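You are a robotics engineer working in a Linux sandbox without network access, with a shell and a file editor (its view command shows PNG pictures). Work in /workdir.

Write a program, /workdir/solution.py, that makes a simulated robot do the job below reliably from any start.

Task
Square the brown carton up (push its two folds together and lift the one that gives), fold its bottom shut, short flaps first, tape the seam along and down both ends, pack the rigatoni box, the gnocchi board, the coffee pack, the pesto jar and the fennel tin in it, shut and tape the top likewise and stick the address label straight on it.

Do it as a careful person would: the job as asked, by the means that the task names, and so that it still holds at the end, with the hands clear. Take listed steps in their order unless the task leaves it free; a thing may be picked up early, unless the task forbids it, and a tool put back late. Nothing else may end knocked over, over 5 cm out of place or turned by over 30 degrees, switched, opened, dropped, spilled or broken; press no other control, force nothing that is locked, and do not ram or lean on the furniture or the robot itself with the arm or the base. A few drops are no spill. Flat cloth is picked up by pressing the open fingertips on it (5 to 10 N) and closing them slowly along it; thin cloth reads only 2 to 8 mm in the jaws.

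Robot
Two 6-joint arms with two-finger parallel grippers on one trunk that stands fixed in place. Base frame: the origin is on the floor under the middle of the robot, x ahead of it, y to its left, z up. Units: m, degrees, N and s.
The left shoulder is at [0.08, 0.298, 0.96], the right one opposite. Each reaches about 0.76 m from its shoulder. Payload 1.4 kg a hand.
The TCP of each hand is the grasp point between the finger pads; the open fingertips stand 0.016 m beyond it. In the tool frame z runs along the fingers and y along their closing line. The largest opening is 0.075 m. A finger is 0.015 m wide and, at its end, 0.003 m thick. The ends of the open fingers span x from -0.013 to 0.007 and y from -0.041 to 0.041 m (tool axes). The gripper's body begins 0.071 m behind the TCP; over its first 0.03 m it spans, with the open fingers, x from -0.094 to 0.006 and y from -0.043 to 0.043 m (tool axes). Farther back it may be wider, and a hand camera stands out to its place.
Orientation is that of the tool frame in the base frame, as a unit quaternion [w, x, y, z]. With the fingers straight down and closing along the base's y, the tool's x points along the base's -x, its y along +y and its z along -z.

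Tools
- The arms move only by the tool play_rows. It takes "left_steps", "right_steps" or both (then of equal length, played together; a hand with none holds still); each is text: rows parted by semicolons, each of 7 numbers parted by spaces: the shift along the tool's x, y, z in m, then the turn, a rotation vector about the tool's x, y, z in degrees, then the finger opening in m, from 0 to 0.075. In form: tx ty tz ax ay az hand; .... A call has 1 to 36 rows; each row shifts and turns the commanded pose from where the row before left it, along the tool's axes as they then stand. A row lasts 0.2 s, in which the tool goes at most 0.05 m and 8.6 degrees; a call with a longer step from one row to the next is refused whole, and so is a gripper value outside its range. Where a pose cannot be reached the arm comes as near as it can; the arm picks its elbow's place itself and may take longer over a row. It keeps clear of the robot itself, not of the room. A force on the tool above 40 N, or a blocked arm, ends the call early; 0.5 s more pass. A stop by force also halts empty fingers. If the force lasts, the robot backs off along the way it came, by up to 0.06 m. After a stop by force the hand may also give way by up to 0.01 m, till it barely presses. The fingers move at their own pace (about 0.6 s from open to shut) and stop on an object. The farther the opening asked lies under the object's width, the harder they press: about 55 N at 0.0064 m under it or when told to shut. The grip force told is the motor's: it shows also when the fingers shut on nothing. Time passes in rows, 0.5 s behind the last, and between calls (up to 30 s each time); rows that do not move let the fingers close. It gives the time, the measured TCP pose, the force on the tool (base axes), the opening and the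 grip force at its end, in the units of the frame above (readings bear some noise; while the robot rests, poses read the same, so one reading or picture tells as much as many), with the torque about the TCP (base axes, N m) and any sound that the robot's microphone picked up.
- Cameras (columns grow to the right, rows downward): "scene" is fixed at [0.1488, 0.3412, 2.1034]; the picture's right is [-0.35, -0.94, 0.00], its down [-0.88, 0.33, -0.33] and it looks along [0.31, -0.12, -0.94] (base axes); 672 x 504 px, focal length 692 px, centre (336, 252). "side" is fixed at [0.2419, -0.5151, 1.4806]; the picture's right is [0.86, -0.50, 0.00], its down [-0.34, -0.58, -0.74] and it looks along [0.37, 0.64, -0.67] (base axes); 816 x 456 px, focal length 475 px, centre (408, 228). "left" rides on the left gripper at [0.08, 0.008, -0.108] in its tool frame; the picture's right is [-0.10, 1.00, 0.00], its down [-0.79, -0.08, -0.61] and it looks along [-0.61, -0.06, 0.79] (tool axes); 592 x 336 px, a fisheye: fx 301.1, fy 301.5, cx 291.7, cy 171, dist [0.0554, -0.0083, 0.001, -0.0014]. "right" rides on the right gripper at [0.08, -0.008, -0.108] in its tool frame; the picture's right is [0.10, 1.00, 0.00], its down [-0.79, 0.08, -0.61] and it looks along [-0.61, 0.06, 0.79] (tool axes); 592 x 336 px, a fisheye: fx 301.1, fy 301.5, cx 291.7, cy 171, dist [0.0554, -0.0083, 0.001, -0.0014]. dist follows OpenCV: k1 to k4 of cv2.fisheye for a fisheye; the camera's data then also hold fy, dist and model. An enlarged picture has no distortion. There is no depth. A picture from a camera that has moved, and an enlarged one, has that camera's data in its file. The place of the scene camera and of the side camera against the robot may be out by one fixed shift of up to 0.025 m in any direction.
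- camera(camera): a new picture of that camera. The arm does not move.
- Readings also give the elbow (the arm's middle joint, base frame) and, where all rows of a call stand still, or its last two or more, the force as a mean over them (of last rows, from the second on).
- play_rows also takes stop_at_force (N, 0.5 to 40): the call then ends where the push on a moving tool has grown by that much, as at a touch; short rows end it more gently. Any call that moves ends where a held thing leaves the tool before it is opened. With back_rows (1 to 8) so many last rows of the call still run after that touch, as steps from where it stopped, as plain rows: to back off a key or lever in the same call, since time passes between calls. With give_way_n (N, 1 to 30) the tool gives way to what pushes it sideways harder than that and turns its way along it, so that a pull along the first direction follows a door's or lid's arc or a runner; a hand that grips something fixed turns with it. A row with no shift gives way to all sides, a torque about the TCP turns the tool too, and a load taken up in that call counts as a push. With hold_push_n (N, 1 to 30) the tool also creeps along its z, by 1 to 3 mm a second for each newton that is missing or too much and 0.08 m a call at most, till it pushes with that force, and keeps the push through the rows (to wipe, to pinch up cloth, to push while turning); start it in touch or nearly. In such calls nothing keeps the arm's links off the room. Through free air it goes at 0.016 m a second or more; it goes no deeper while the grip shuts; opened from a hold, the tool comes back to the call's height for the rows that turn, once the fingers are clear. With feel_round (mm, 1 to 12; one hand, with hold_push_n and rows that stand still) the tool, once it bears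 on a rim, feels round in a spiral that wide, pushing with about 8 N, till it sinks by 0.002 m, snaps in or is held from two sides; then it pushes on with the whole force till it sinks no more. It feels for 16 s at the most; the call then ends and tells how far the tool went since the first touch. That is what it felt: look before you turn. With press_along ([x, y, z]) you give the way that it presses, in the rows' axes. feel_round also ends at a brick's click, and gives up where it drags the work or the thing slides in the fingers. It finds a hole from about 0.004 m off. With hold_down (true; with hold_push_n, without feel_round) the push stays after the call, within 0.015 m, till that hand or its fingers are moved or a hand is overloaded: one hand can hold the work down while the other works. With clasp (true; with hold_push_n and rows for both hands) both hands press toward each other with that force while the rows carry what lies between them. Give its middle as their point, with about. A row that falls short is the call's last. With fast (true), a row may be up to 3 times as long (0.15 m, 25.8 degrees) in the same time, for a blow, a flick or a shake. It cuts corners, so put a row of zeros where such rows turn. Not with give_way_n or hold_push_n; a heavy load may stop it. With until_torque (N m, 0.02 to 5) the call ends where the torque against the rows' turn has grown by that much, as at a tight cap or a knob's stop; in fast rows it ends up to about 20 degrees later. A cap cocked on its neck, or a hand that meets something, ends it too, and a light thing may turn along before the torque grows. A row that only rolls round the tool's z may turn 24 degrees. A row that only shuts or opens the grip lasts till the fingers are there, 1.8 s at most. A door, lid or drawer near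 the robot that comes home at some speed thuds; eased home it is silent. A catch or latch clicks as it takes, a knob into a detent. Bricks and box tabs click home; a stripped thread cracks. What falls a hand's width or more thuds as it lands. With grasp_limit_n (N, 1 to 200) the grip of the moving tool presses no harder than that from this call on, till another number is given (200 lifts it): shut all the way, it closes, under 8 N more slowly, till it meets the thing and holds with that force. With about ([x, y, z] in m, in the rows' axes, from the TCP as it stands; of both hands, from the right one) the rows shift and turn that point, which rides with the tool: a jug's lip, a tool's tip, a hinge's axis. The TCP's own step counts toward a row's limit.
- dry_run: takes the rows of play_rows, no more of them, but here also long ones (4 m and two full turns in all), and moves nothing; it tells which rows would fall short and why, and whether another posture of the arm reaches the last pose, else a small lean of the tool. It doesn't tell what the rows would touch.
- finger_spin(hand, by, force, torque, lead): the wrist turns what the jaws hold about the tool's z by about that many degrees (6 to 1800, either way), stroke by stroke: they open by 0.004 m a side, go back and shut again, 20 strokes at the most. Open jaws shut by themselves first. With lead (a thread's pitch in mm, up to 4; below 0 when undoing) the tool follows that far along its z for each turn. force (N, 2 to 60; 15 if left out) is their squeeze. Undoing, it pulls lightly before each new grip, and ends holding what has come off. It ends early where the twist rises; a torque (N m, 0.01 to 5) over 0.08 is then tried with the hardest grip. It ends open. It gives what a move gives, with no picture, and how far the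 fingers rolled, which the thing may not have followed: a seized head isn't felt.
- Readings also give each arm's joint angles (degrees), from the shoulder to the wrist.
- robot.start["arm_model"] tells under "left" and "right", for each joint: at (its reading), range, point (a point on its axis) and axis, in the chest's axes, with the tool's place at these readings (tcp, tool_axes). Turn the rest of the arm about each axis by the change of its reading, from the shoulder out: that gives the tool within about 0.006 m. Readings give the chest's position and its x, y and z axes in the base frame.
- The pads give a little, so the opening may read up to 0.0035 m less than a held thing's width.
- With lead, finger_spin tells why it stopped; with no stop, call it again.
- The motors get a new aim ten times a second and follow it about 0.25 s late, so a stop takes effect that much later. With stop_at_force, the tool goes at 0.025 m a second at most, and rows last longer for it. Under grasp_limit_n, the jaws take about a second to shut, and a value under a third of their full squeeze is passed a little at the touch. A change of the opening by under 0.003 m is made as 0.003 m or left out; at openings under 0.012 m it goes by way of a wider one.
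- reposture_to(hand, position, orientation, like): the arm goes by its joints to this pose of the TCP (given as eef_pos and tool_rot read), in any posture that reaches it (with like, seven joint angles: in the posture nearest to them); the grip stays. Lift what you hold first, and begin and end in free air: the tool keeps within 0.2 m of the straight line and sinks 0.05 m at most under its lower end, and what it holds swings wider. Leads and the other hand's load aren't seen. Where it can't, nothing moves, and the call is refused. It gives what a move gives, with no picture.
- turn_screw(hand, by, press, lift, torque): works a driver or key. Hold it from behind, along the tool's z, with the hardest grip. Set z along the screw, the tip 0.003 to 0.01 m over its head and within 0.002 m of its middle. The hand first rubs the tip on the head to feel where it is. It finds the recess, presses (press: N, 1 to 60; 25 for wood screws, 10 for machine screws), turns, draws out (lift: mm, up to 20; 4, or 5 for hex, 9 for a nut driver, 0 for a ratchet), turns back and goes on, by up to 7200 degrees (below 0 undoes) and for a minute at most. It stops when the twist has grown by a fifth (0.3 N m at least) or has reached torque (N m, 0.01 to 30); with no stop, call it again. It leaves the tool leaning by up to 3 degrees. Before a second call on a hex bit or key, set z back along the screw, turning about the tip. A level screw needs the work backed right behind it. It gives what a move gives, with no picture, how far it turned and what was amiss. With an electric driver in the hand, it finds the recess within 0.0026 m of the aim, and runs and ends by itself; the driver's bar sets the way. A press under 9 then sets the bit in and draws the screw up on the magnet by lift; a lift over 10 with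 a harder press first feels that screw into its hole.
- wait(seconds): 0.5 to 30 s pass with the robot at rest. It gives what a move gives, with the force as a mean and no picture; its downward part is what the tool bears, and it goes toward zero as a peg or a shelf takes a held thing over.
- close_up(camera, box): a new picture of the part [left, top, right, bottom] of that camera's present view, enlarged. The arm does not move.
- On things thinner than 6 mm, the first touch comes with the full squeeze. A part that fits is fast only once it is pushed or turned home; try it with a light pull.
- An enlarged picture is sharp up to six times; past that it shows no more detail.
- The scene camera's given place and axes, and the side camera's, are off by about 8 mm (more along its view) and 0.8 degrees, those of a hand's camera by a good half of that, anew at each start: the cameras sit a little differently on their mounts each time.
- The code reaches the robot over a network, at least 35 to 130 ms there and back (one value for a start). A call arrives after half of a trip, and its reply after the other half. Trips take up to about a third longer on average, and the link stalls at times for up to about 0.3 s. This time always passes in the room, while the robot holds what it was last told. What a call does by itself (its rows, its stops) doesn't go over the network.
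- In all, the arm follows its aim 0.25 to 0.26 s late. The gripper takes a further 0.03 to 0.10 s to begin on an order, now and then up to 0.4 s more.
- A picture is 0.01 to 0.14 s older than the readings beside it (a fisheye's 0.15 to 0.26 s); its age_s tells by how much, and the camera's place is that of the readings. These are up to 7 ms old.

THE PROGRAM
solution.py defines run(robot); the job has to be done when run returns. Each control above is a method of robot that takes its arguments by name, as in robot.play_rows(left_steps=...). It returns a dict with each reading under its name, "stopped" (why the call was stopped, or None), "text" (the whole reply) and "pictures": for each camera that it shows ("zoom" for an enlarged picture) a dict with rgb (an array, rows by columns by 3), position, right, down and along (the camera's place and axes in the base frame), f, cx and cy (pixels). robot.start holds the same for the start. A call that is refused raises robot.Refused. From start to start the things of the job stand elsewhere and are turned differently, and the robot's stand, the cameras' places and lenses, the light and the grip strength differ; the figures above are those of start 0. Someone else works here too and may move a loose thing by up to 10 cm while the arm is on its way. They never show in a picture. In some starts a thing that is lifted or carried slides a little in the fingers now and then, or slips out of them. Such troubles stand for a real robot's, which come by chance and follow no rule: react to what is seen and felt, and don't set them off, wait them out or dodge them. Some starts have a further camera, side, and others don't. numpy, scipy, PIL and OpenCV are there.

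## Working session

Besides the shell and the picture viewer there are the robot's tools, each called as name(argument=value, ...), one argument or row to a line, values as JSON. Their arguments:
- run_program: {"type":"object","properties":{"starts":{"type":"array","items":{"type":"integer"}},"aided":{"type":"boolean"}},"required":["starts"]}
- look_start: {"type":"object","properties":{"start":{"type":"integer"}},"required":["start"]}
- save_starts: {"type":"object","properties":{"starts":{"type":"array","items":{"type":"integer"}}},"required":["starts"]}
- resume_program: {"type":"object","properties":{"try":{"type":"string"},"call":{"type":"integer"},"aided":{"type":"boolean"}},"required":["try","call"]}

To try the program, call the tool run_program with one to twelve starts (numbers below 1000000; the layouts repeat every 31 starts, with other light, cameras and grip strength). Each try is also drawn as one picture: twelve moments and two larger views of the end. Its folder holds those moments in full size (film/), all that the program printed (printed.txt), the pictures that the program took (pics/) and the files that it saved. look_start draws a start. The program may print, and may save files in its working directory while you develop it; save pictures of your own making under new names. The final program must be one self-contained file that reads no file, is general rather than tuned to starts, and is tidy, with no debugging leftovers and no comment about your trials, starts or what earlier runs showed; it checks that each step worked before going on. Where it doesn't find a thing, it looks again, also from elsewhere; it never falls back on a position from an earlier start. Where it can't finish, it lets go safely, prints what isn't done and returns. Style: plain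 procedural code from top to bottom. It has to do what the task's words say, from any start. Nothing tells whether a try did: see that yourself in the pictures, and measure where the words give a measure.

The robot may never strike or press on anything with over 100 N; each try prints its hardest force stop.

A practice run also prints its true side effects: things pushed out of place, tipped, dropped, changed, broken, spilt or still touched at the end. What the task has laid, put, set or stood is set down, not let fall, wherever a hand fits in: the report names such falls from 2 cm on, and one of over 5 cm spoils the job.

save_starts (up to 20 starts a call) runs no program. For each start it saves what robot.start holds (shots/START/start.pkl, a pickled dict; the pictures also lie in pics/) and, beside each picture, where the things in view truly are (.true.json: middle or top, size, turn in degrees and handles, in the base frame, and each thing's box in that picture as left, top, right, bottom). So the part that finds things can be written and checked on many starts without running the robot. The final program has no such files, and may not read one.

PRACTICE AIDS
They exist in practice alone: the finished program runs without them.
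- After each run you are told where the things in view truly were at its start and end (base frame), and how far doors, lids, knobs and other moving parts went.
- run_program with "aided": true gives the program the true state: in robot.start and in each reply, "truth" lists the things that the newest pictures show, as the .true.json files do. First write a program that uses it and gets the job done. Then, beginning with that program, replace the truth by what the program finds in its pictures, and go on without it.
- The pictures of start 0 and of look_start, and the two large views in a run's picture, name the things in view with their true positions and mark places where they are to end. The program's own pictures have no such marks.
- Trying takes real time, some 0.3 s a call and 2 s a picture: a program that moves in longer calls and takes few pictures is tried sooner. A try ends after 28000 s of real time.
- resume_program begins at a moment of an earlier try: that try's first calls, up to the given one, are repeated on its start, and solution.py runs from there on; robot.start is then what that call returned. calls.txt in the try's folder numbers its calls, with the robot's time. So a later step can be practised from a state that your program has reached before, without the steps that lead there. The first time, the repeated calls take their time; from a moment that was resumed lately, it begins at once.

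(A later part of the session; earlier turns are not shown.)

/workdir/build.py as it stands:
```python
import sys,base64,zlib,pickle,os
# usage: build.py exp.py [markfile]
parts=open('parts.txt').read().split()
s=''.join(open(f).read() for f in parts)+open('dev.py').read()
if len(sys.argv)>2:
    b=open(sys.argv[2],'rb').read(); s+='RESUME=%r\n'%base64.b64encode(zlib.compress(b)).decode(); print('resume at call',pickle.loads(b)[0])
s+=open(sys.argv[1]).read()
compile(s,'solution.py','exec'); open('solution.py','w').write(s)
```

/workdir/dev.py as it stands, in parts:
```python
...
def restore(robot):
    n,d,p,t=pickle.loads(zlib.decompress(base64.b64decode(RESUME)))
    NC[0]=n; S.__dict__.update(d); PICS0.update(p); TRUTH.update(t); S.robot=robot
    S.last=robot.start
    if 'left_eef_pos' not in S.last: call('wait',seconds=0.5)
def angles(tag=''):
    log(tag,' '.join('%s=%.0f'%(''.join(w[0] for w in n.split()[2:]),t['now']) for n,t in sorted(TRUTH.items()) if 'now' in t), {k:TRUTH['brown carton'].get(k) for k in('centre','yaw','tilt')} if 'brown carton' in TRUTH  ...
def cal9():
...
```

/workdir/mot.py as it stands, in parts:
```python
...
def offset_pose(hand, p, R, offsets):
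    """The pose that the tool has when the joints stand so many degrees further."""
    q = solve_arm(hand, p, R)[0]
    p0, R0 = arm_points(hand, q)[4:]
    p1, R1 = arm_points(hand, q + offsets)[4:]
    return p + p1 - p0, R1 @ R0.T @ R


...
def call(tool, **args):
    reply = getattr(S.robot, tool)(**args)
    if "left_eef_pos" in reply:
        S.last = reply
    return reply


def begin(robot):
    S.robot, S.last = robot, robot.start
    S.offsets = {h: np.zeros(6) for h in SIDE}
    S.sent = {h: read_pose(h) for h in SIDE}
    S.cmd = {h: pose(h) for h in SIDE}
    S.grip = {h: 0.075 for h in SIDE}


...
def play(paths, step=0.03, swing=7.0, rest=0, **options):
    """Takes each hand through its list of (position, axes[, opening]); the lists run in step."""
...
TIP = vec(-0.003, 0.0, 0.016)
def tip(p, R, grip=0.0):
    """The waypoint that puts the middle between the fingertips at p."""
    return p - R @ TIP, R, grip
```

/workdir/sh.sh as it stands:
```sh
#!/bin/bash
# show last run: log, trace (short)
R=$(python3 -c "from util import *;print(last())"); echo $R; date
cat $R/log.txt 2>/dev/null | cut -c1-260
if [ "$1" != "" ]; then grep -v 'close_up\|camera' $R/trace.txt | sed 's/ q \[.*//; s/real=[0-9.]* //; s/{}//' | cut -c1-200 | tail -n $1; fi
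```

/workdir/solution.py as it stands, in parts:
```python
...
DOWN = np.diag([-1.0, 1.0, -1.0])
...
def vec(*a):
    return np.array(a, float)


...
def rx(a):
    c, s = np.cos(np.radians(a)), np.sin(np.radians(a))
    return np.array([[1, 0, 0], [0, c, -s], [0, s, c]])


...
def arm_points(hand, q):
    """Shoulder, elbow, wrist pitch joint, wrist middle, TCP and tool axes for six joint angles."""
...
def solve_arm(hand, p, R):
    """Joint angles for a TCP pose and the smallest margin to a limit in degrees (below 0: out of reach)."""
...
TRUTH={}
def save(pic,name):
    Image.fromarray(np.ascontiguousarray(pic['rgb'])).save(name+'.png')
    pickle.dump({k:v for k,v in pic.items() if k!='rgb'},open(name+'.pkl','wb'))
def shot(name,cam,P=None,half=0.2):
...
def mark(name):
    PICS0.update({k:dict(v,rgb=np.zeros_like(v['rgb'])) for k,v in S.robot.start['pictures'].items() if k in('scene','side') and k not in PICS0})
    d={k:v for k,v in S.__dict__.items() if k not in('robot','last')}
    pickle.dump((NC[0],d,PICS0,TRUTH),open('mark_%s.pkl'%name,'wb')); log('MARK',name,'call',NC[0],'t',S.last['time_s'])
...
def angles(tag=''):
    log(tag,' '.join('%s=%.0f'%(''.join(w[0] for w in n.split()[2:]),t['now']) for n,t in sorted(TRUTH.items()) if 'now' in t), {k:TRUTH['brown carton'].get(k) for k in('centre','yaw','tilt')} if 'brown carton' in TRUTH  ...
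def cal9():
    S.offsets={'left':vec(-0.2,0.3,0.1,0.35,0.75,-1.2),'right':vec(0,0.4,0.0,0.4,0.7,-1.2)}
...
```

```bash
cd /workdir && ls runs runs/010_start9 runs/009_start9 runs/010_start9/film; cat e2.py; cat e4.py; ./sh.sh 40; cat shots/9/pics/*scene.true.json | head -c 5000; nproc; free -g
```

```text
runs:
003_start0
004_start0
005_start9
006_start9
007_start9
008_start40
008_start71
008_start9
009_start9
010_start9

runs/009_start9:
a0.pkl
a0.png
a0l.pkl
a0l.png
a1.pkl
a1.png
a2.pkl
a2.png
a3.pkl
a3.png
a4.pkl
a4.png
calls.txt
film
film.png
log.txt
mark_pre.pkl
pics
printed.txt
solution.py
trace.txt

runs/010_start9:
a0.pkl
a0.png
a1.pkl
a1.png
a2.pkl
a2.png
a3.pkl
a3.png
a4.pkl
a4.png
a5.pkl
a5.png
a6.pkl
a6.png
calls.txt
film
film.png
log.txt
mark_open.pkl
pics
printed.txt
solution.py
trace.txt

runs/010_start9/film:
00_0s.png
01_0s.png
02_6s.png
03_6s.png
04_6s.png
05_11s.png
06_11s.png
07_16s.png
08_16s.png
09_16s.png
10_18s.png
11_18s.png
def run(robot):
    begin(robot)
    # gun views
    play({'right':[(vec(0.40,-0.42,0.90),tool(0,0))],'left':[(vec(0.42,0.0,0.88),tool(-30,0))]})
    shot('g0','right',vec(0.55,-0.40,0.77),0.06)
    shot('h0','side',vec(0.42,0.0,0.95),0.2)
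    shot('h0s','scene',vec(0.42,0.0,0.95),0.2)
    play({'right':[(vec(0.555,-0.40,0.85),tool(0,38))],'left':[(vec(0.42,0.0,0.95),tool(-90,90,0),0.075)]})
    shot('g1','right',vec(0.56,-0.40,0.77),0.06)
    shot('h1','side',vec(0.42,0.05,0.95),0.2)
    shot('h1s','scene',vec(0.42,0.05,0.95),0.2)
    play({'right':[(vec(0.50,-0.30,0.86),tool(-70,10))],'left':[(vec(0.42,0.0,0.95),tool(-90,90,-90),0.0)]})
    shot('g2','right',vec(0.56,-0.40,0.77),0.06)
    shot('h2','side',vec(0.42,0.05,0.95),0.2)
    shot('h2s','scene',vec(0.42,0.05,0.95),0.2)
    play({'right':[(vec(0.30,-0.30,0.95),tool(0,0))],'left':[(vec(0.35,0.2,0.9),tool(-20,0,0),0.0)]})
    shot('g3','scene',vec(0.45,-0.41,0.77),0.22)
    shot('g4','scene',vec(0.56,-0.40,0.77),0.1)
    shot('g5','side',vec(0.56,-0.40,0.77),0.1)
    shot('g6','side',vec(0.45,-0.41,0.77),0.22)
    move('left',vec(0.35,0.2,0.775))
    for z in [0.765,0.755,0.745,0.735,0.725,0.715,0.775]:
        move('left',vec(0.35,0.2,z),step=0.01,rest=3)
    move('left',vec(0.35,0.2,0.73),stop_at_force=5)
    move('left',rest=3)
    move('left',vec(0.35,0.2,0.80),rest=3)
Q= {'left': [[-5.5, 13.6, 110.4, 54.3, 54.4, -3.0], [7.6, 11.4, 119.0, 36.9, 76.9, -2.1], [26.2, 1.2, 106.1, 55.4, 82.7, -16.7], [44.3, 8.6, 101.0, 51.5, 88.2, -8.1], [43.1, 21.3, 94.4, 60.6, 72.7, -21.4], [37.9, 28.9, 59.9, 73.2, 92.6, -45.8], [17.0, 21.6, 82.5, 70.3, 80.8, -85.7], [50.1, 12.6, 85.3, 78.7, 89.1, -89.3], [50.8, 12.8, 101.8, 32.2, 106.6, -73.8], [42.4, -19.6, 151.4, 8.0, 82.8, -91.7], [-1.3, -31.9, 131.8, 51.9, 54.1, -75.5], [13.2, 31.7, 87.9, 25.3, 51.0, -55.1], [61.4, 19.5, 89.0, 68.4, 117.9, -5.4], [39.1, 55.3, 34.2, 79.2, 105.7, 13.1], [23.8, 7.0, 127.8, 29.2, 62.1, 28.1], [9.8, -3.6, 141.0, 21.2, 59.1, 49.6]], 'right': [[39.9, -19.9, 146.8, 8.9, 93.1, -34.7],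 [56.4, 0.3, 132.2, 17.8, 114.4, -15.0], [39.6, -9.2, 133.2, 44.3, 121.1, -51.3], [29.1, -29.7, 152.6, 33.6, 117.4, -54.3], [-4.9, 5.0, 105.5, 49.3, 92.7, -52.2], [19.3, -1.7, 122.2, 36.4, 67.9, -77.6], [1.8, 5.0, 120.6, 15.2, 51.1, -65.1], [-15.5, -19.5, 131.1, 27.5, 53.9, -53.6], [-9.4, 12.7, 88.1, 76.5, 71.9, -2.3], [-8.2, 9.2, 87.9, 80.3, 68.0, -34.5], [17.2, 15.9, 95.0, 78.0, 108.7, -3.3], [8.6, 19.9, 75.2, 79.5, 69.0, 36.5], [-17.3, 28.2, 104.2, 70.3, 62.9, 49.1], [8.6, -4.9, 115.5, 57.5, 79.8, 49.9], [32.0, 33.3, 52.6, 70.8, 92.1, -87.2], [-23.7, -12.8, 146.5, 13.9, 35.4, -106.1]]}
def joint_path(h,q1,n=6):
    q0=solve_arm(h,*S.cmd[h])[0]
    return [arm_points(h,q0+(np.array(q1)-q0)*(i+1)/n)[4:] for i in range(n)]
def run(robot):
    begin(robot)
    park={'left':[-25,-5,110,60,90,0],'right':[-25,-5,110,60,90,0]}
    S.grip={'left':0.0,'right':0.0}
    play({h:joint_path(h,park[h]) for h in SIDE})
    shot('scene','scene'); shot('side','side')
    shot('scenez','scene',vec(0.41,-0.13,0.75),0.3); shot('sidez','side',vec(0.41,-0.13,0.75),0.35)
    for h in SIDE:
        for k,q in enumerate(Q[h]):
            play({h:joint_path(h,q)},step=0.04,swing=8,rest=2)
            p=call('camera',camera=h)['pictures'][h]
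            p['q']=S.last[h+'_joint angles']; p['pose']=pose(h)
            save(p,'c_%s_%02d'%(h,k))
        play({h:joint_path(h,park[h])})
    pickle.dump(TRUTH,open('truth.pkl','wb'))
/workdir/runs/010_start9
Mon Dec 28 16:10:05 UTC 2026
a0 bbf=0 bw=178 fbf=0 lbf=0 ltf=0 lw=2 rbf=-0 rw=2 {'centre': [0.411, -0.045, 0.75], 'yaw': -89.0, 'tilt': 4}
a1 bbf=0 bw=178 fbf=0 lbf=0 ltf=0 lw=2 rbf=-0 rw=2 {'centre': [0.412, -0.044, 0.749], 'yaw': -89.0, 'tilt': 3}
a2 bbf=0 bw=178 fbf=0 lbf=0 ltf=0 lw=2 rbf=-0 rw=2 {'centre': [0.412, -0.044, 0.749], 'yaw': -89.0, 'tilt': 4}
a3 bbf=0 bw=178 fbf=0 lbf=0 ltf=0 lw=2 rbf=-0 rw=2 {'centre': [0.412, -0.044, 0.749], 'yaw': -89.0, 'tilt': 3}
a4 bbf=0 bw=178 fbf=-0 lbf=0 ltf=0 lw=2 rbf=-0 rw=2 {'centre': [0.412, -0.042, 0.749], 'yaw': -88.0, 'tilt': 3}
a5 bbf=0 bw=178 fbf=0 lbf=0 ltf=0 lw=2 rbf=-0 rw=2 {'centre': [0.413, -0.042, 0.749], 'yaw': -88.0, 'tilt': 4}
a6 bbf=0 bw=178 fbf=0 lbf=0 ltf=0 lw=2 rbf=-0 rw=2 {'centre': [0.413, -0.042, 0.748], 'yaw': -88.0, 'tilt': 3}
MARK open call 17 t 18.1
2 play_rows t=4.2 
    l cmd [0.407  0.0788 0.7565] err [-0.5  3.8 -0.3] rot [ 0.9  0.2 -0.2] F [-4.7  4.8  2.6] M [-0.07, 0.01, -0.01] w 0.0000
    r cmd [ 0.407  -0.3388  0.7565] err [-1.6 -4.6 -1.9] rot [-1.   0.3  0.4] F [ 4.9 -3.5 -3. ] M [0.02, 0.02, -0.01] w 0.0000
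3 play_rows t=6.0 
    r cmd [ 0.407  -0.3312  0.7851] err [  1.7 -11.8  -7.1] rot [-4.  -0.9  0.8] F [-0.3 -3.7 -1.2] M [-0.16, 0.01, -0.06] w 0.0000
4 play_rows t=7.4 
    l cmd [0.407  0.0748 0.7565] err [-0.8  7.7 -0.4] rot [ 1.7  0.3 -0.3] F [-1.28  6.86  4.84] M [-0.04, -0.13, -0.06] w 0.0000
    r cmd [ 0.407  -0.3239  0.7896] err [  3.1 -18.   -9.2] rot [-5.5 -1.2  1.1] F [-3.45 -4.67  0.93] M [-0.17, -0.01, -0.01] w 0.0000
6 play_rows t=9.2 
    l cmd [0.407  0.0708 0.7565] err [-1.5 11.1 -0.6] rot [ 2.8  0.2 -0.3] F [-3.03 10.13  8.61] M [-0.02, -0.17, -0.01] w 0.0000
    r cmd [ 0.407  -0.3163  0.7933] err [  3.6 -24.4 -13.9] rot [-7.3 -1.9  2. ] F [  3.56 -12.34  -1.35] M [-0.07, 0.07, -0.08] w 0.0000
8 play_rows t=10.9 
    l cmd [0.407  0.0668 0.7565] err [-1.6 14.7 -0.8] rot [ 3.7  0.2 -0.4] F [-3.4  11.74 10.  ] M [-0.01, -0.15, 0.05] w 0.0000
    r cmd [ 0.407  -0.3087  0.7969] err [  4.2 -31.2 -17.7] rot [-9.1 -2.2  2.3] F [ -1.92 -12.96  -0.31] M [-0.1, 0.11, -0.13] w 0.0000
10 play_rows t=12.8 
    l cmd [0.407  0.0628 0.7565] err [-1.9 18.5 -1. ] rot [ 4.3  0.3 -0.3] F [-1.3  13.53 12.34] M [0.04, -0.14, 0.04] w 0.0000
    r cmd [ 0.407  -0.3011  0.8005] err [  5.6 -37.4 -22.1] rot [-11.1  -3.1   3.2] F [ -3.46 -14.7    0.95] M [-0.11, 0.05, -0.14] w 0.0000
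12 play_rows t=14.6 
    l cmd [0.407  0.0588 0.7565] err [-2.4 23.4 -2.7] rot [ 5.9  0.3 -0.2] F [-0.24 15.08 13.72] M [0.13, -0.05, 0.04] w 0.0000
    r cmd [ 0.407  -0.2935  0.8041] err [  7.5 -41.9 -25.7] rot [-12.7  -3.9   3.7] F [ -1.16 -18.56   0.64] M [-0.08, 0.03, -0.18] w 0.0000
14 play_rows t=16.4 
    l cmd [0.407  0.0548 0.7565] err [-2.9 26.7 -3. ] rot [ 7.   0.3 -0.2] F [-1.7  16.79 15.19] M [0.09, -0.06, 0.08] w 0.0000
    r cmd [ 0.407  -0.2859  0.8077] err [  9.3 -48.8 -28.5] rot [-14.7  -4.7   4.4] F [ -2.38 -20.59   1.13] M [-0.15, 0.06, -0.17] w 0.0000
16 play_rows t=18.1 
    l cmd [0.407  0.0508 0.7565] err [-3.1 30.3 -3.1] rot [ 7.5  0.4 -0.1] F [-0.26 18.22 16.11] M [0.03, -0.05, 0.08] w 0.0000
    r cmd [ 0.407  -0.2783  0.8113] err [ 10.4 -55.5 -34.7] rot [-16.7  -5.8   4.9] F [  1.28 -26.12   0.93] M [-0.07, 0.12, -0.25] w 0.0000
{"time_s": 0.0, "things": [{"name": "brown carton", "centre": [0.41, -0.045, 0.742], "size": [0.24, 0.111, 0.004], "yaw": -90.0, "tilt": 0, "foot_top_z": [0.74, 0.743]}, {"name": "rigatoni box", "centre": [0.591, 0.324, 0.761], "size": [0.125, 0.052, 0.042], "yaw": 10.0, "tilt": 0, "foot_top_z": [0.74, 0.782], "box": [177, 195, 236, 264]}, {"name": "brown carton inside", "top": [0.36, -0.045, 0.828], "size": [0.228, 0.158], "yaw": -90.0}, {"name": "gnocchi board", "centre": [0.455, 0.44, 0.748], "size": [0.12, 0.052, 0.016], "yaw": 12.0, "tilt": 0, "foot_top_z": [0.74, 0.756], "box": [151, 285, 208, 350]}, {"name": "coffee pack", "centre": [0.386, 0.341, 0.76], "size": [0.085, 0.05, 0.04], "yaw": -20.0, "tilt": 0, "foot_top_z": [0.74, 0.78], "box": [223, 306, 254, 352]}, {"name": "pesto jar", "centre": [0.605, 0.144, 0.766], "size": [0.05, 0.05, 0.053], "yaw": 67.0, "tilt": 0, "foot_top_z": [0.74, 0.793], "box": [274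, 171, 301, 202]}, {"name": "fennel tin", "centre": [0.623, 0.008, 0.76], "size": [0.054, 0.054, 0.04], "yaw": -145.0, "tilt": 0, "foot_top_z": [0.74, 0.78], "box": [332, 138, 359, 169]}, {"name": "address label", "centre": [0.635, -0.3, 0.815], "size": [0.076, 0.114, 0.0], "yaw": -90.0, "tilt": 0, "foot_top_z": [0.814, 0.816], "box": [456, 46, 516, 109]}, {"name": "red tape gun", "centre": [0.439, -0.466, 0.769], "size": [0.307, 0.125, 0.058], "yaw": 10.0, "tilt": 0, "foot_top_z": [0.74, 0.798], "handles": [[0.35, -0.499, 0.769]], "box": [551, 60, 658, 199]}, {"name": "brown carton right bottom flap", "centre": [0.315, -0.25, 0.745], "handles": [[0.28, -0.223, 0.744]], "moves": "turns", "axis": [0.0, 1.0, -0.03], "pivot": [0.358, -0.25, 0.745], "now": -0.0, "shut_open": [90.0, 0.0]}, {"name": "brown carton back bottom flap", "centre": [0.311, -0.215, 0.752], "handles": [[0.276, -0.254, 0.752]], "moves": "turns", "axis": [0.0, -1.0, 0.0], "pivot": [0.354, -0.215, 0.752], "now": 0.0, "shut_open": [90.0, 0.0], "box": [451, 205, 575, 291]}, {"name": "brown carton left bottom flap", "centre": [0.315, -0.01, 0.749], "handles": [[0.28, -0.037, 0.75]], "moves": "turns", "axis": [0.0, -1.0, 0.03], "pivot": [0.358, -0.01, 0.749], "now": 0.0, "shut_open": [90.0, 0.0], "box": [372, 251, 466, 325]}, {"name": "brown carton right wall", "centre": [0.41, -0.25, 0.745], "moves": "turns", "axis": [-1.0, 0.0, 0.0], "pivot": [0.41, -0.165, 0.743], "now": 2.0, "shut_open": [90.0, 0.0]}, {"name": "brown carton left wall", "centre": [0.41, -0.01, 0.749], "moves": "turns", "axis": [-1.0, 0.0, 0.0], "pivot": [0.41, -0.095, 0.75], "now": 2.0, "shut_open": [90.0, 0.0], "box": [348, 204, 448, 287]}, {"name": "brown carton back wall", "centre": [0.41, -0.215, 0.752], "moves": "turns", "axis": [-1.0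, 0.0, 0.0], "pivot": [0.41, -0.335, 0.75], "now": 178.0, "shut_open": [90.0, 0.0], "box": [424, 156, 556, 253]}, {"name": "brown carton front bottom flap", "centre": [0.311, -0.045, 0.742], "handles": [[0.276, -0.006, 0.742]], "moves": "turns", "axis": [0.0, 1.0, 0.0], "pivot": [0.354, -0.045, 0.742], "now": 0.0, "shut_open": [90.0, 0.0], "box": [374, 253, 469, 327]}]}2
               total        used        free      shared  buff/cache   available
Mem:               3           0           3           0           0           3
Swap:              0           0           0
```

View /workdir/start0/pics/000_side.png

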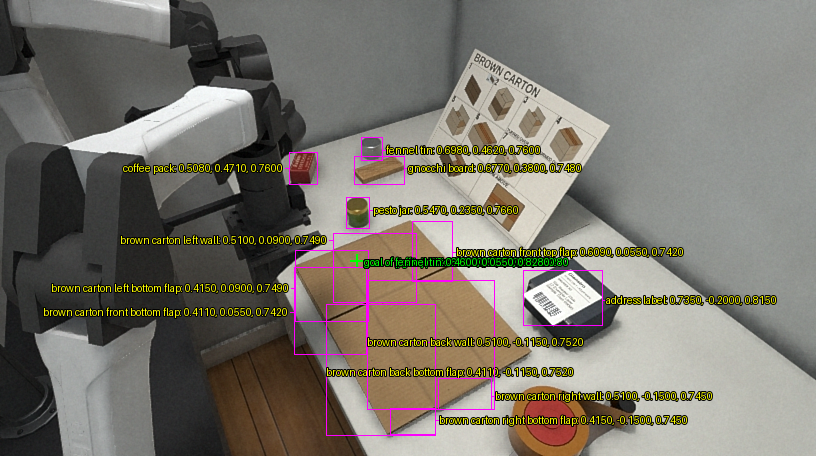

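```bash
cd /workdir && cat runs/009_start9/solution.py | tail -30; cat >> mot.py <<'EOF'


STIFFNESS = vec(380, 430, 230, 23, 13, 11)


def pushing(hand, way, F, point=TIP):
    """The waypoint to command so that the soft joints come to rest at the given one while they push with F."""
    p, R = way[:2]
    q = solve_arm(hand, p, R)[0]
    at = [arm_points(hand, q + d)[4:] for d in np.vstack([np.zeros(6), 0.1 * np.eye(6)])]
    at = np.array([a + A @ point for a, A in at])
    torque = (at[1:] - at[0]) @ F / np.radians(0.1)
    return offset_pose(hand, p, R, np.degrees(torque / STIFFNESS)) + tuple(way[2:])
EOF
cat > e5.py <<'EOF'
def look(n,cam='side'):
    if cam=='side': shot(n,'side',vec(0.41,-0.08,0.82),0.42)
    else: save(call('close_up',camera=cam,box=[190,70,390,200])['pictures']['zoom'],n)
    angles(n)
def run(robot):
    begin(robot); cal9()
    C=vec(0.41,-0.045,0.74)
    RL=rx(-20)@DOWN; RR=rx(-8)@DOWN
    l=C+vec(0,0.123+0.003,0.003); r=C+vec(0,-0.293-0.003,0.004)
    play({'left':[tip(l+0.015*Y+0.06*Z,RL),tip(l+0.015*Y,RL)],'right':[tip(r-0.015*Y+0.06*Z,RR),tip(r-0.015*Y,RR)]},step=0.02,rest=2)
    mark('pre')
    for k,f in enumerate([3,6,9,12,15,18,21,24,27,30]):
        play({'left':[pushing('left',tip(l,RL),-f*Y)],'right':[pushing('right',tip(r+min(k,3)*0.002*Z,RR),f*Y)]},step=0.005,rest=2)
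        look('a%d'%k)
        if TRUTH['brown carton right wall']['now']>15: break
    mark('open')
EOF
python3 build.py e5.py
```

```text
    angles(n)
def run(robot):
    begin(robot); cal9()
    C=vec(0.41,-0.045,0.74)
    RL=rx(-25)@DOWN; RR=rx(25)@DOWN
    l=C+vec(0,0.123+0.012,0.002); r=C+vec(0,-0.293-0.012,0.002)
    play({'left':[tip(l+0.05*Z,RL),tip(l,RL)],'right':[tip(r+0.05*Z,RR),tip(r,RR)]})
    mark('pre')
    play({'left':[tip(l-0.018*Y,RL)],'right':[tip(r+0.018*Y,RR)]},step=0.005)
    look('a0','right');look('a0l','left')
    H=C+vec(0,-0.12,0.003)
    def arc(a,rad=0.16): return tip(H+vec(0,-rad*np.cos(np.radians(a)),rad*np.sin(np.radians(a))),rx(25+0.2*a)@DOWN)
    for k,a in enumerate((2,5,10,20)):
        play({'right':[arc(a,0.163-0.0005*a)]},step=0.004)
        look('a%d'%(k+1),'right')
    if TRUTH['brown carton right wall']['now']<8: return
    play({'right':[arc(a,0.153-(a-20)*0.0003) for a in (30,40,50,60)],'left':[tip(l-0.012*Y,RL)]},step=0.012)
    look('b0')
    play({'right':[arc(a,0.143) for a in (70,80,88)]},step=0.012)
    look('b1')
    mark('sq')
    play({'right':[arc(a,0.143) for a in (70,50,30)]},step=0.012)
    look('b2')
    play({'right':[arc(a,0.143) for a in (50,70,88)],'left':[tip(l+0.003*Z-0.012*Y,rx(-60)@DOWN)]},step=0.012)
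    play({'right':[arc(a,0.143) for a in (100,110,115)]},step=0.012)
    look('b3')
    play({'right':[arc(a,0.143) for a in (100,80,60,50)]},step=0.012)
    look('b4')
    call('wait',seconds=5)
    look('b5')
```

run_program(
  starts=[9],
  aided=true,
)

```text
start 9: the program ran to its end; ended at 22 s after 21 calls; force stops 0; side effects: none; picture: runs/011_start9/film.png
truly, at the start (base frame, m): brown carton middle [0.41, -0.045, 0.742], turned -90.0 degrees; rigatoni box middle [0.591, 0.324, 0.761], turned 10.0 degrees; brown carton inside top [0.36, -0.045, 0.828], turned -90.0 degrees; gnocchi board middle [0.455, 0.44, 0.748], turned 12.0 degrees; coffee pack middle [0.386, 0.341, 0.76], turned -20.0 degrees; pesto jar middle [0.605, 0.144, 0.766], turned 67.0 degrees; fennel tin middle [0.623, 0.008, 0.76], turned -145.0 degrees; address label middle [0.635, -0.3, 0.815], turned -90.0 degrees; red tape gun middle [0.439, -0.466, 0.769], turned 10.0 degrees; brown carton right bottom flap middle [0.315, -0.25, 0.745], turned to -0.0 degrees (shut 90.0, open 0.0); brown carton back bottom flap middle [0.311, -0.215, 0.752], turned to 0.0 degrees (shut 90.0, open 0.0); brown carton left bottom flap middle [0.315, -0.01, 0.749], turned to 0.0 degrees (shut 90.0, open 0.0); brown carton right wall middle [0.41, -0.25, 0.745], turned to 2.0 degrees (shut 90.0, open 0.0); brown carton left wall middle [0.41, -0.01, 0.749], turned to 2.0 degrees (shut 90.0, open 0.0); brown carton back wall middle [0.41, -0.215, 0.752], turned to 178.0 degrees (shut 90.0, open 0.0); brown carton front bottom flap middle [0.311, -0.045, 0.742], turned to 0.0 degrees (shut 90.0, open 0.0)
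truly, at the end (base frame, m): brown carton middle [0.414, 0.016, 0.742], turned -91.0 degrees; rigatoni box middle [0.591, 0.324, 0.761], turned 10.0 degrees; brown carton inside top [0.365, 0.017, 0.828], turned -91.0 degrees; gnocchi board middle [0.455, 0.44, 0.748], turned 12.0 degrees; coffee pack middle [0.386, 0.341, 0.76], turned -20.0 degrees; pesto jar middle [0.605, 0.144, 0.766], turned 67.0 degrees; fennel tin middle [0.623, 0.008, 0.76], turned -145.0 degrees; address label middle [0.635, -0.3, 0.815], turned -90.0 degrees; brown carton left wall middle [0.415, 0.051, 0.749], turned to 2.0 degrees (shut 90.0, open 0.0); brown carton right wall middle [0.41, -0.189, 0.745], turned to 2.0 degrees (shut 90.0, open 0.0); brown carton back wall middle [0.411, -0.154, 0.752], turned to 178.0 degrees (shut 90.0, open 0.0); brown carton left bottom flap middle [0.32, 0.053, 0.749], turned to 0.0 degrees (shut 90.0, open 0.0); brown carton front bottom flap middle [0.315, 0.018, 0.742], turned to 0.0 degrees (shut 90.0, open 0.0); brown carton left top flap middle [0.51, 0.049, 0.749], turned to 0.0 degrees (shut 90.0, open 0.0); brown carton front top flap middle [0.513, 0.014, 0.742], turned to 0.0 degrees (shut 90.0, open 0.0); brown carton right bottom flap middle [0.315, -0.187, 0.745], turned to -0.0 degrees (shut 90.0, open 0.0)
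truly, parts that move: brown carton right bottom flap turns from 90 (shut) to 0 (open) degrees: -0 at the start, -0 to -0 on the way, -0 at the end; brown carton back bottom flap turns from 90 (shut) to 0 (open) degrees: 0 at the start, 0 to 0 on the way, 0 at the end; brown carton left bottom flap turns from 90 (shut) to 0 (open) degrees: 0 at the start, 0 to 0 on the way, 0 at the end; brown carton right wall turns from 90 (shut) to 0 (open) degrees: 2 at the start, 2 to 2 on the way, 2 at the end; brown carton left wall turns from 90 (shut) to 0 (open) degrees: 2 at the start, 2 to 2 on the way, 2 at the end; brown carton back wall turns from 90 (shut) to 0 (open) degrees: 178 at the start, 178 to 178 on the way, 178 at the end; brown carton front bottom flap turns from 90 (shut) to 0 (open) degrees: 0 at the start, 0 to 0 on the way, 0 at the end; brown carton left top flap turns from 90 (shut) to 0 (open) degrees: 0 at the start, 0 to 0 on the way, 0 at the end
```

```bash
cd /workdir && ./sh.sh 40
```

```text
/workdir/runs/011_start9
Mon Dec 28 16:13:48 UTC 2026
MARK pre call 1 t 3.8
a0 bbf=0 bw=178 lbf=0 ltf=0 lw=2 rbf=-0 rw=2 {'centre': [0.41, -0.042, 0.742], 'yaw': -90.0, 'tilt': 0}
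a1 bbf=0 bw=178 fbf=0 lbf=0 ltf=0 lw=2 rbf=-0 rw=2 {'centre': [0.41, -0.032, 0.742], 'yaw': -90.0, 'tilt': 0}
a2 bbf=0 bw=178 fbf=0 ftf=0 lbf=0 ltf=0 lw=2 rbf=-0 rw=2 {'centre': [0.411, -0.023, 0.742], 'yaw': -90.0, 'tilt': 0}
a3 bbf=0 bw=178 fbf=0 ftf=0 lbf=0 ltf=0 lw=2 rbf=-0 rw=2 {'centre': [0.412, -0.015, 0.742], 'yaw': -90.0, 'tilt': 0}
a4 bbf=0 bw=178 fbf=0 ftf=0 lbf=0 ltf=0 lw=2 rbf=-0 rw=2 {'centre': [0.413, -0.006, 0.742], 'yaw': -91.0, 'tilt': 0}
a5 bbf=0 bw=178 fbf=0 ftf=0 lbf=0 ltf=0 lw=2 rbf=-0 rw=2 {'centre': [0.414, 0.004, 0.742], 'yaw': -91.0, 'tilt': 0}
a6 bbf=0 bw=178 fbf=0 ftf=0 lbf=0 ltf=0 lw=2 rbf=-0 rtf=-0 rw=2 {'centre': [0.414, 0.011, 0.742], 'yaw': -91.0, 'tilt': 0}
a7 bbf=0 bw=178 fbf=0 ftf=0 lbf=0 ltf=0 lw=2 rbf=-0 rtf=-0 rw=2 {'centre': [0.414, 0.016, 0.742], 'yaw': -91.0, 'tilt': 0}
a8 bbf=0 bw=178 fbf=0 ftf=0 lbf=0 ltf=0 lw=2 rbf=-0 rtf=-0 rw=2 {'centre': [0.414, 0.016, 0.742], 'yaw': -91.0, 'tilt': 0}
a9 bbf=0 bw=178 fbf=0 ftf=0 lbf=0 ltf=0 lw=2 rbf=-0 rtf=-0 rw=2 {'centre': [0.414, 0.016, 0.742], 'yaw': -91.0, 'tilt': 0}
MARK open call 21 t 21.6
1 play_rows t=3.8 
    l cmd [0.407  0.1015 0.758 ] err [-0.4  0.   2.6] rot [ 0.2  0.1 -0. ] F [-2.05  1.11  1.77] M [0.06, 0.01, 0.0] w 0.0000
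    r cmd [ 0.407  -0.3538  0.7598] err [-0.9  0.9  0.8] rot [0.2 0.2 0.1] F [-0.57 -0.03  2.23] M [0.04, 0.07, -0.01] w 0.0000
2 play_rows t=5.8 
    l cmd [0.4074 0.079  0.7612] err [0.4 2.1 0.6] rot [ 0.8  0.  -0.2] F [-1.79  1.45  2.22] M [0.05, 0.02, -0.03] w 0.0000
    r cmd [ 0.407  -0.3305  0.7589] err [ 0.6 -4.   0.9] rot [-0.9  0.   0.6] F [-3.92 -2.    0.96] M [0.02, -0.05, 0.02] w 0.0000
4 play_rows t=7.6 
    l cmd [0.4077 0.0716 0.7646] err [-1.2  1.  -0.8] rot [ 0.3  0.2 -0. ] F [ 0.9   0.03 -0.76] M [0.04, -0.04, 0.01] w 0.0000
    r cmd [ 0.4069 -0.3221  0.7603] err [ 0.5 -2.8 -0.1] rot [-1.   0.1  0.3] F [ 2.2  -0.8  -1.81] M [-0.03, -0.01, 0.02] w 0.0000
6 play_rows t=9.3 
    l cmd [0.4079 0.0644 0.7683] err [ 0.9  0.9 -0.1] rot [ 0.3 -0.1 -0.4] F [-1.61  1.18  2.  ] M [0.04, -0.02, -0.06] w 0.0000
    r cmd [ 0.4067 -0.3137  0.762 ] err [-0.7 -3.  -0.5] rot [-0.6  0.2  0.4] F [ 3.15 -1.05 -1.64] M [-0.03, 0.03, 0.03] w 0.0000
8 play_rows t=11.1 
    l cmd [0.408  0.0573 0.7722] err [ 0.   1.8 -0.7] rot [ 0.7  0.1 -0.1] F [ 2.   -0.46 -0.13] M [0.03, 0.02, -0.02] w 0.0000
    r cmd [ 0.4066 -0.3054  0.7641] err [ 0.1 -2.7 -0.9] rot [-0.7  0.1  0.7] F [-1.85 -0.84 -1.39] M [-0.03, -0.04, 0.0] w 0.0000
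10 play_rows t=12.8 
    l cmd [0.408  0.0504 0.7763] err [-0.2  1.2 -1.1] rot [ 0.8  0.1 -0.3] F [-3.12  1.43  1.07] M [0.06, -0.02, -0.03] w 0.0000
    r cmd [ 0.4064 -0.297   0.7644] err [ 0.3 -2.4 -0.4] rot [-1.   0.1  0.3] F [ 2.68 -0.56 -1.2 ] M [-0.06, -0.04, 0.05] w 0.0000
12 play_rows t=14.6 
    l cmd [0.4078 0.0436 0.7806] err [-0.8  2.2 -1.7] rot [ 0.4  0.3 -0.2] F [-2.82  1.54  0.45] M [0.05, 0.02, -0.02] w 0.0000
    r cmd [ 0.4061 -0.2887  0.7651] err [ 0.  -2.5 -0.3] rot [-0.5  0.   0.3] F [-0.68 -0.21 -0.64] M [-0.09, -0.02, 0.0] w 0.0000
14 play_rows t=16.4 
    l cmd [0.4076 0.0371 0.7852] err [-0.6  1.8 -1.7] rot [ 0.6  0.2 -0.2] F [ 0.35  0.46 -1.01] M [0.05, 0.02, 0.03] w 0.0000
    r cmd [ 0.4059 -0.2804  0.7662] err [ 0.1 -3.4 -0.3] rot [-0.7 -0.1  0.6] F [-1.15 -0.2   0.09] M [-0.05, 0.02, 0.04] w 0.0000
16 play_rows t=18.1 
    l cmd [0.4072 0.0308 0.7899] err [-0.1  1.5 -1.9] rot [ 0.8  0.  -0.3] F [-0.37  0.69 -1.17] M [0.07, -0.01, -0.01] w 0.0000
    r cmd [ 0.4056 -0.2721  0.7675] err [ 0.9 -2.4 -0. ] rot [-0.5 -0.   0.1] F [ 0.59 -0.57 -0.48] M [-0.05, -0.03, 0.02] w 0.0000
18 play_rows t=19.8 
    l cmd [0.4067 0.0246 0.7949] err [ 0.3  0.4 -1.4] rot [ 0.3 -0.2 -0.3] F [ 1.54 -0.23 -0.44] M [0.06, 0.02, 0.0] w 0.0000
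    r cmd [ 0.4052 -0.2639  0.7692] err [ 0.1 -1.3 -0.5] rot [-0.5  0.   0.4] F [ 0.6  -0.37 -0.72] M [-0.06, 0.03, 0.03] w 0.0000
20 play_rows t=21.6 
    l cmd [0.4061 0.0187 0.8   ] err [ 0.1  1.6 -2. ] rot [ 0.4 -0.1 -0.1] F [ 3.39 -0.74 -1.22] M [0.06, -0.04, -0.03] w 0.0000
    r cmd [ 0.4049 -0.2558  0.7712] err [ 0.3 -1.  -0.3] rot [-0.3 -0.   0.2] F [-1.4  -0.33 -0.37] M [-0.03, -0.04, 0.04] w 0.0000
```

```bash
cd /workdir && cat > e5.py <<'EOF'
def look(n,cam='side'):
    if cam=='side': shot(n,'side',vec(0.41,-0.08,0.82),0.42)
    else: save(call('close_up',camera=cam,box=[190,70,390,200])['pictures']['zoom'],n)
    angles(n)
def run(robot):
    restore(robot)
    C=vec(0.41,-0.045,0.74)
    RL=rx(-20)@DOWN; RR=rx(-8)@DOWN
    l=C+vec(0,0.123+0.004,0.001); r=C+vec(0,-0.293-0.001,0.004)
    play({'left':[pushing('left',tip(l+0.003*Y,RL),-5*Z)]},step=0.004)
    for k,f in enumerate([3,6,9,12,15,18,21,24,27,30]):
        play({'left':[pushing('left',tip(l,RL),-f*Y-5*Z)],'right':[pushing('right',tip(r+0.003*Y+min(k,3)*0.001*Z,RR),f*Y)]},step=0.005,rest=2)
        look('a%d'%k)
        if TRUTH['brown carton right wall']['now']>15: break
    mark('open')
EOF
python3 build.py e5.py runs/011_start9/mark_pre.pkl
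```

```text
resume at call 1
```

resume_program(
  try="011_start9",
  call=1,
  aided=true,
)

```text
start 9: the program ran to its end; ended at 23 s after 21 calls; force stops 0; side effects: pp carton is still touched; pp carton back is still touched; picture: runs/012_start9/film.png
truly, at the start (base frame, m): brown carton middle [0.41, -0.045, 0.742], turned -90.0 degrees; rigatoni box middle [0.591, 0.324, 0.761], turned 10.0 degrees; brown carton inside top [0.36, -0.045, 0.828], turned -90.0 degrees; gnocchi board middle [0.455, 0.44, 0.748], turned 12.0 degrees; coffee pack middle [0.386, 0.341, 0.76], turned -20.0 degrees; pesto jar middle [0.605, 0.144, 0.766], turned 67.0 degrees; fennel tin middle [0.623, 0.008, 0.76], turned -145.0 degrees; address label middle [0.635, -0.3, 0.815], turned -90.0 degrees; red tape gun middle [0.439, -0.466, 0.769], turned 10.0 degrees; brown carton right bottom flap middle [0.315, -0.25, 0.745], turned to -0.0 degrees (shut 90.0, open 0.0); brown carton back bottom flap middle [0.311, -0.215, 0.752], turned to 0.0 degrees (shut 90.0, open 0.0); brown carton left bottom flap middle [0.315, -0.01, 0.749], turned to 0.0 degrees (shut 90.0, open 0.0); brown carton right wall middle [0.41, -0.25, 0.745], turned to 2.0 degrees (shut 90.0, open 0.0); brown carton left wall middle [0.41, -0.01, 0.749], turned to 2.0 degrees (shut 90.0, open 0.0); brown carton back wall middle [0.41, -0.215, 0.752], turned to 178.0 degrees (shut 90.0, open 0.0); brown carton front bottom flap middle [0.311, -0.045, 0.742], turned to 0.0 degrees (shut 90.0, open 0.0)
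truly, at the end (base frame, m): brown carton middle [0.405, -0.034, 0.742], turned -89.0 degrees; rigatoni box middle [0.591, 0.324, 0.761], turned 10.0 degrees; brown carton inside top [0.355, -0.035, 0.829], turned -89.0 degrees; gnocchi board middle [0.455, 0.44, 0.748], turned 12.0 degrees; coffee pack middle [0.386, 0.341, 0.76], turned -20.0 degrees; pesto jar middle [0.605, 0.144, 0.766], turned 67.0 degrees; fennel tin middle [0.623, 0.008, 0.76], turned -145.0 degrees; address label middle [0.635, -0.3, 0.815], turned -90.0 degrees; brown carton right wall middle [0.41, -0.239, 0.745], turned to 2.5 degrees (shut 90.0, open 0.0); brown carton left wall middle [0.404, 0.001, 0.75], turned to 2.5 degrees (shut 90.0, open 0.0); brown carton back wall middle [0.409, -0.204, 0.753], turned to 177.5 degrees (shut 90.0, open 0.0); brown carton right bottom flap middle [0.315, -0.241, 0.745], turned to -0.0 degrees (shut 90.0, open 0.0); brown carton left top flap middle [0.499, 0.003, 0.75], turned to 0.0 degrees (shut 90.0, open 0.0); brown carton left bottom flap middle [0.309, -0.001, 0.75], turned to 0.0 degrees (shut 90.0, open 0.0); red tape gun middle [0.439, -0.466, 0.769], turned 10.0 degrees; brown carton back bottom flap middle [0.31, -0.206, 0.753], turned to 0.0 degrees (shut 90.0, open 0.0)
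truly, parts that move: brown carton right bottom flap turns from 90 (shut) to 0 (open) degrees: -0 at the start, -0 to -0 on the way, -0 at the end; brown carton back bottom flap turns from 90 (shut) to 0 (open) degrees: 0 at the start, 0 to 0 on the way, 0 at the end; brown carton left bottom flap turns from 90 (shut) to 0 (open) degrees: 0 at the start, 0 to 0 on the way, 0 at the end; brown carton right wall turns from 90 (shut) to 0 (open) degrees: 2 at the start, 2 to 2.6 on the way, 2.5 at the end; brown carton left wall turns from 90 (shut) to 0 (open) degrees: 2 at the start, 2 to 2.6 on the way, 2.5 at the end; brown carton back wall turns from 90 (shut) to 0 (open) degrees: 178 at the start, 177.4 to 178 on the way, 177.5 at the end; brown carton front bottom flap turns from 90 (shut) to 0 (open) degrees: 0 at the start, 0 to 0 on the way, 0 at the end; brown carton left top flap turns from 90 (shut) to 0 (open) degrees: 0 at the start, 0 to 0 on the way, 0 at the end
```

```bash
cd /workdir && ./sh.sh 40
```

```text
/workdir/runs/012_start9
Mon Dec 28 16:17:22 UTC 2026
a0 bbf=0 bw=178 lbf=0 ltf=0 lw=2 rbf=-0 rw=2 {'centre': [0.41, -0.039, 0.742], 'yaw': -90.0, 'tilt': 0}
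a1 bbf=0 bw=178 lbf=0 ltf=0 lw=2 rbf=-0 rw=2 {'centre': [0.41, -0.038, 0.742], 'yaw': -90.0, 'tilt': 0}
a2 bbf=0 bw=178 lbf=0 ltf=0 lw=2 rbf=-0 rw=2 {'centre': [0.408, -0.038, 0.742], 'yaw': -90.0, 'tilt': 0}
a3 bbf=0 bw=178 lbf=0 ltf=0 lw=2 rbf=-0 rw=2 {'centre': [0.408, -0.037, 0.742], 'yaw': -89.0, 'tilt': 0}
a4 bbf=0 bw=178 lbf=0 ltf=0 lw=2 rbf=-0 rw=2 {'centre': [0.408, -0.037, 0.742], 'yaw': -89.0, 'tilt': 0}
a5 bbf=0 bw=178 lbf=0 ltf=0 lw=2 rbf=-0 rw=2 {'centre': [0.407, -0.037, 0.743], 'yaw': -89.0, 'tilt': 0}
a6 bbf=0 bw=178 lbf=0 ltf=0 lw=2 rbf=-0 rw=2 {'centre': [0.407, -0.037, 0.742], 'yaw': -89.0, 'tilt': 0}
a7 bbf=0 bw=178 lbf=0 ltf=0 lw=2 rbf=-0 rw=2 {'centre': [0.407, -0.036, 0.742], 'yaw': -89.0, 'tilt': 0}
a8 bbf=0 bw=177 lbf=0 ltf=0 lw=3 rbf=-0 rw=3 {'centre': [0.406, -0.035, 0.742], 'yaw': -89.0, 'tilt': 0}
a9 bbf=0 bw=178 lbf=0 ltf=0 lw=2 rbf=-0 rw=2 {'centre': [0.405, -0.034, 0.742], 'yaw': -89.0, 'tilt': 0}
MARK open call 22 t 23.0
2 play_rows t=5.0 
    l cmd [0.4067 0.0954 0.7516] err [-1.1  0.7  2.5] rot [-0.2  0.  -0.4] F [-4.5  3.2  4. ] M [-0.06, -0.05, -0.03] w 0.0000
3 play_rows t=7.3 
    l cmd [0.4071 0.0848 0.7546] err [-0.5  3.2  0. ] rot [ 1.   0.1 -0.4] F [-4.8   3.77  1.79] M [-0.08, -0.01, 0.0] w 0.0000
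    r cmd [ 0.407  -0.3255  0.7589] err [-0.  -6.3  1. ] rot [-1.3  0.2  0.6] F [-3.36 -2.48  0.1 ] M [0.02, 0.02, -0.01] w 0.0000
5 play_rows t=9.0 
    l cmd [0.4075 0.0774 0.7578] err [-1.9 10.6 -3.2] rot [ 2.9  0.1 -0.3] F [1.93 3.85 1.04] M [0.13, 0.07, 0.0] w 0.0000
    r cmd [ 0.4069 -0.3171  0.7593] err [  1.1 -13.2   1. ] rot [-3.3  0.2  0.9] F [ 0.62 -4.38  0.01] M [-0.12, 0.0, 0.06] w 0.0000
7 play_rows t=10.8 
    l cmd [0.4078 0.07   0.7613] err [-3.4 17.4 -6.3] rot [ 5.1  0.2 -0.3] F [5.04 5.68 1.02] M [0.1, 0.05, 0.0] w 0.0000
    r cmd [ 0.4068 -0.3087  0.7601] err [  0.  -19.9   0.3] rot [-5.6  0.2  1.5] F [ 0.36 -7.31 -1.89] M [-0.03, 0.01, 0.07] w 0.0000
9 play_rows t=12.5 
    l cmd [0.4079 0.0628 0.765 ] err [-3.9 24.5 -9.8] rot [ 7.1  0.2 -0.4] F [0.46 8.86 0.92] M [0.29, -0.03, 0.02] w 0.0000
    r cmd [ 0.4067 -0.3004  0.7612] err [  0.2 -27.6   0. ] rot [-7.5  0.3  1.9] F [-1.85 -8.65 -1.24] M [-0.18, -0.02, 0.06] w 0.0000
11 play_rows t=14.2 
    l cmd [0.408  0.0558 0.7689] err [ -4.1  31.3 -13.2] rot [ 9.   0.1 -0.5] F [3.27 8.9  0.02] M [0.33, -0.02, -0.01] w 0.0000
    r cmd [ 0.4065 -0.292   0.7616] err [  1.1 -34.7  -0.1] rot [-9.7  0.1  2.3] F [  0.68 -11.74  -0.56] M [-0.14, 0.03, 0.06] w 0.0000
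13 play_rows t=16.0 
    l cmd [0.4079 0.0489 0.7731] err [ -5.6  37.7 -16.8] rot [11.1 -0.  -0.4] F [-4.29 15.66  0.04] M [0.18, -0.07, 0.03] w 0.0000
    r cmd [ 0.4063 -0.2837  0.7623] err [  0.6 -41.9  -0.8] rot [-11.6  -0.    2.8] F [  2.22 -13.91  -1.26] M [-0.2, 0.07, 0.05] w 0.0000
15 play_rows t=17.8 
    l cmd [0.4077 0.0422 0.7775] err [ -5.8  43.8 -21.3] rot [13.2 -0.2 -0.5] F [-4.65 18.81  0.61] M [0.21, -0.08, 0.08] w 0.0000
    r cmd [ 0.4061 -0.2754  0.7633] err [  0.7 -49.2  -1.9] rot [-13.7  -0.2   3.4] F [  4.77 -16.96  -1.94] M [-0.14, 0.03, 0.01] w 0.0000
17 play_rows t=19.5 
    l cmd [0.4074 0.0357 0.7821] err [ -5.8  50.3 -25.5] rot [15.1 -0.5 -0.3] F [-3.59 19.72 -1.  ] M [0.3, -0.13, 0.05] w 0.0000
    r cmd [ 0.4058 -0.2671  0.7647] err [  1.7 -56.4  -2.9] rot [-15.7  -0.4   3.9] F [ -1.36 -18.29   0.08] M [-0.31, 0.04, 0.05] w 0.0000
19 play_rows t=21.3 
    l cmd [0.407  0.0294 0.7869] err [ -6.9  56.4 -30. ] rot [17.3 -0.4 -0.2] F [-2.67 21.54 -0.91] M [0.34, -0.16, 0.1] w 0.0000
    r cmd [ 0.4055 -0.2589  0.7664] err [  1.9 -62.8  -4.7] rot [-17.7  -0.7   4.4] F [  2.41 -22.06  -0.66] M [-0.26, 0.01, 0.09] w 0.0000
21 play_rows t=23.0 
    l cmd [0.4065 0.0233 0.7919] err [ -7.8  62.8 -34.6] rot [19.4 -0.4 -0.1] F [-3.88 23.94 -0.32] M [0.49, -0.15, 0.05] w 0.0000
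    r cmd [ 0.4051 -0.2509  0.7684] err [  2.1 -69.3  -7.3] rot [-19.6  -1.    5. ] F [  3.69 -23.63  -1.14] M [-0.4, 0.04, 0.11] w 0.0000
```

```bash
cd /workdir && sed -i "s/'%s=%.0f'/'%s=%.1f'/" dev.py && cat > e5.py <<'EOF'
def look(n,cam='side'):
    if cam=='side': shot(n,'side',vec(0.41,-0.08,0.82),0.42)
    else: save(call('close_up',camera=cam,box=[190,70,390,200])['pictures']['zoom'],n)
    angles(n)
def run(robot):
    restore(robot)
    C=vec(0.41,-0.045,0.74)
    RL=rx(-20)@DOWN; RR=rx(-8)@DOWN
    l=C+vec(0,0.123+0.004,0.001); r=C+vec(0,-0.293+0.002,0.004)
    play({'left':[pushing('left',tip(l+0.003*Y,RL),-5*Z)]},step=0.004)
    play({'left':[pushing('left',tip(l,RL),-f*Y-5*Z) for f in (0,3)],'right':[pushing('right',tip(r,RR),f*Y) for f in (0,3)]},step=0.005)
    for k,(f,h) in enumerate([(12,0.004),(16,0.007),(20,0.009),(23,0.011),(26,0.013),(28,0.016),(30,0.02),(30,0.025),(30,0.03)]):
        play({'left':[pushing('left',tip(l,RL),-f*Y-5*Z)],'right':[pushing('right',tip(r+h*Z,RR),f*Y)]},step=0.005,rest=2)
        look('a%d'%k)
        if TRUTH['brown carton right wall']['now']>15: break
    mark('open')
EOF
python3 build.py e5.py runs/011_start9/mark_pre.pkl
```

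```text
resume at call 1
```

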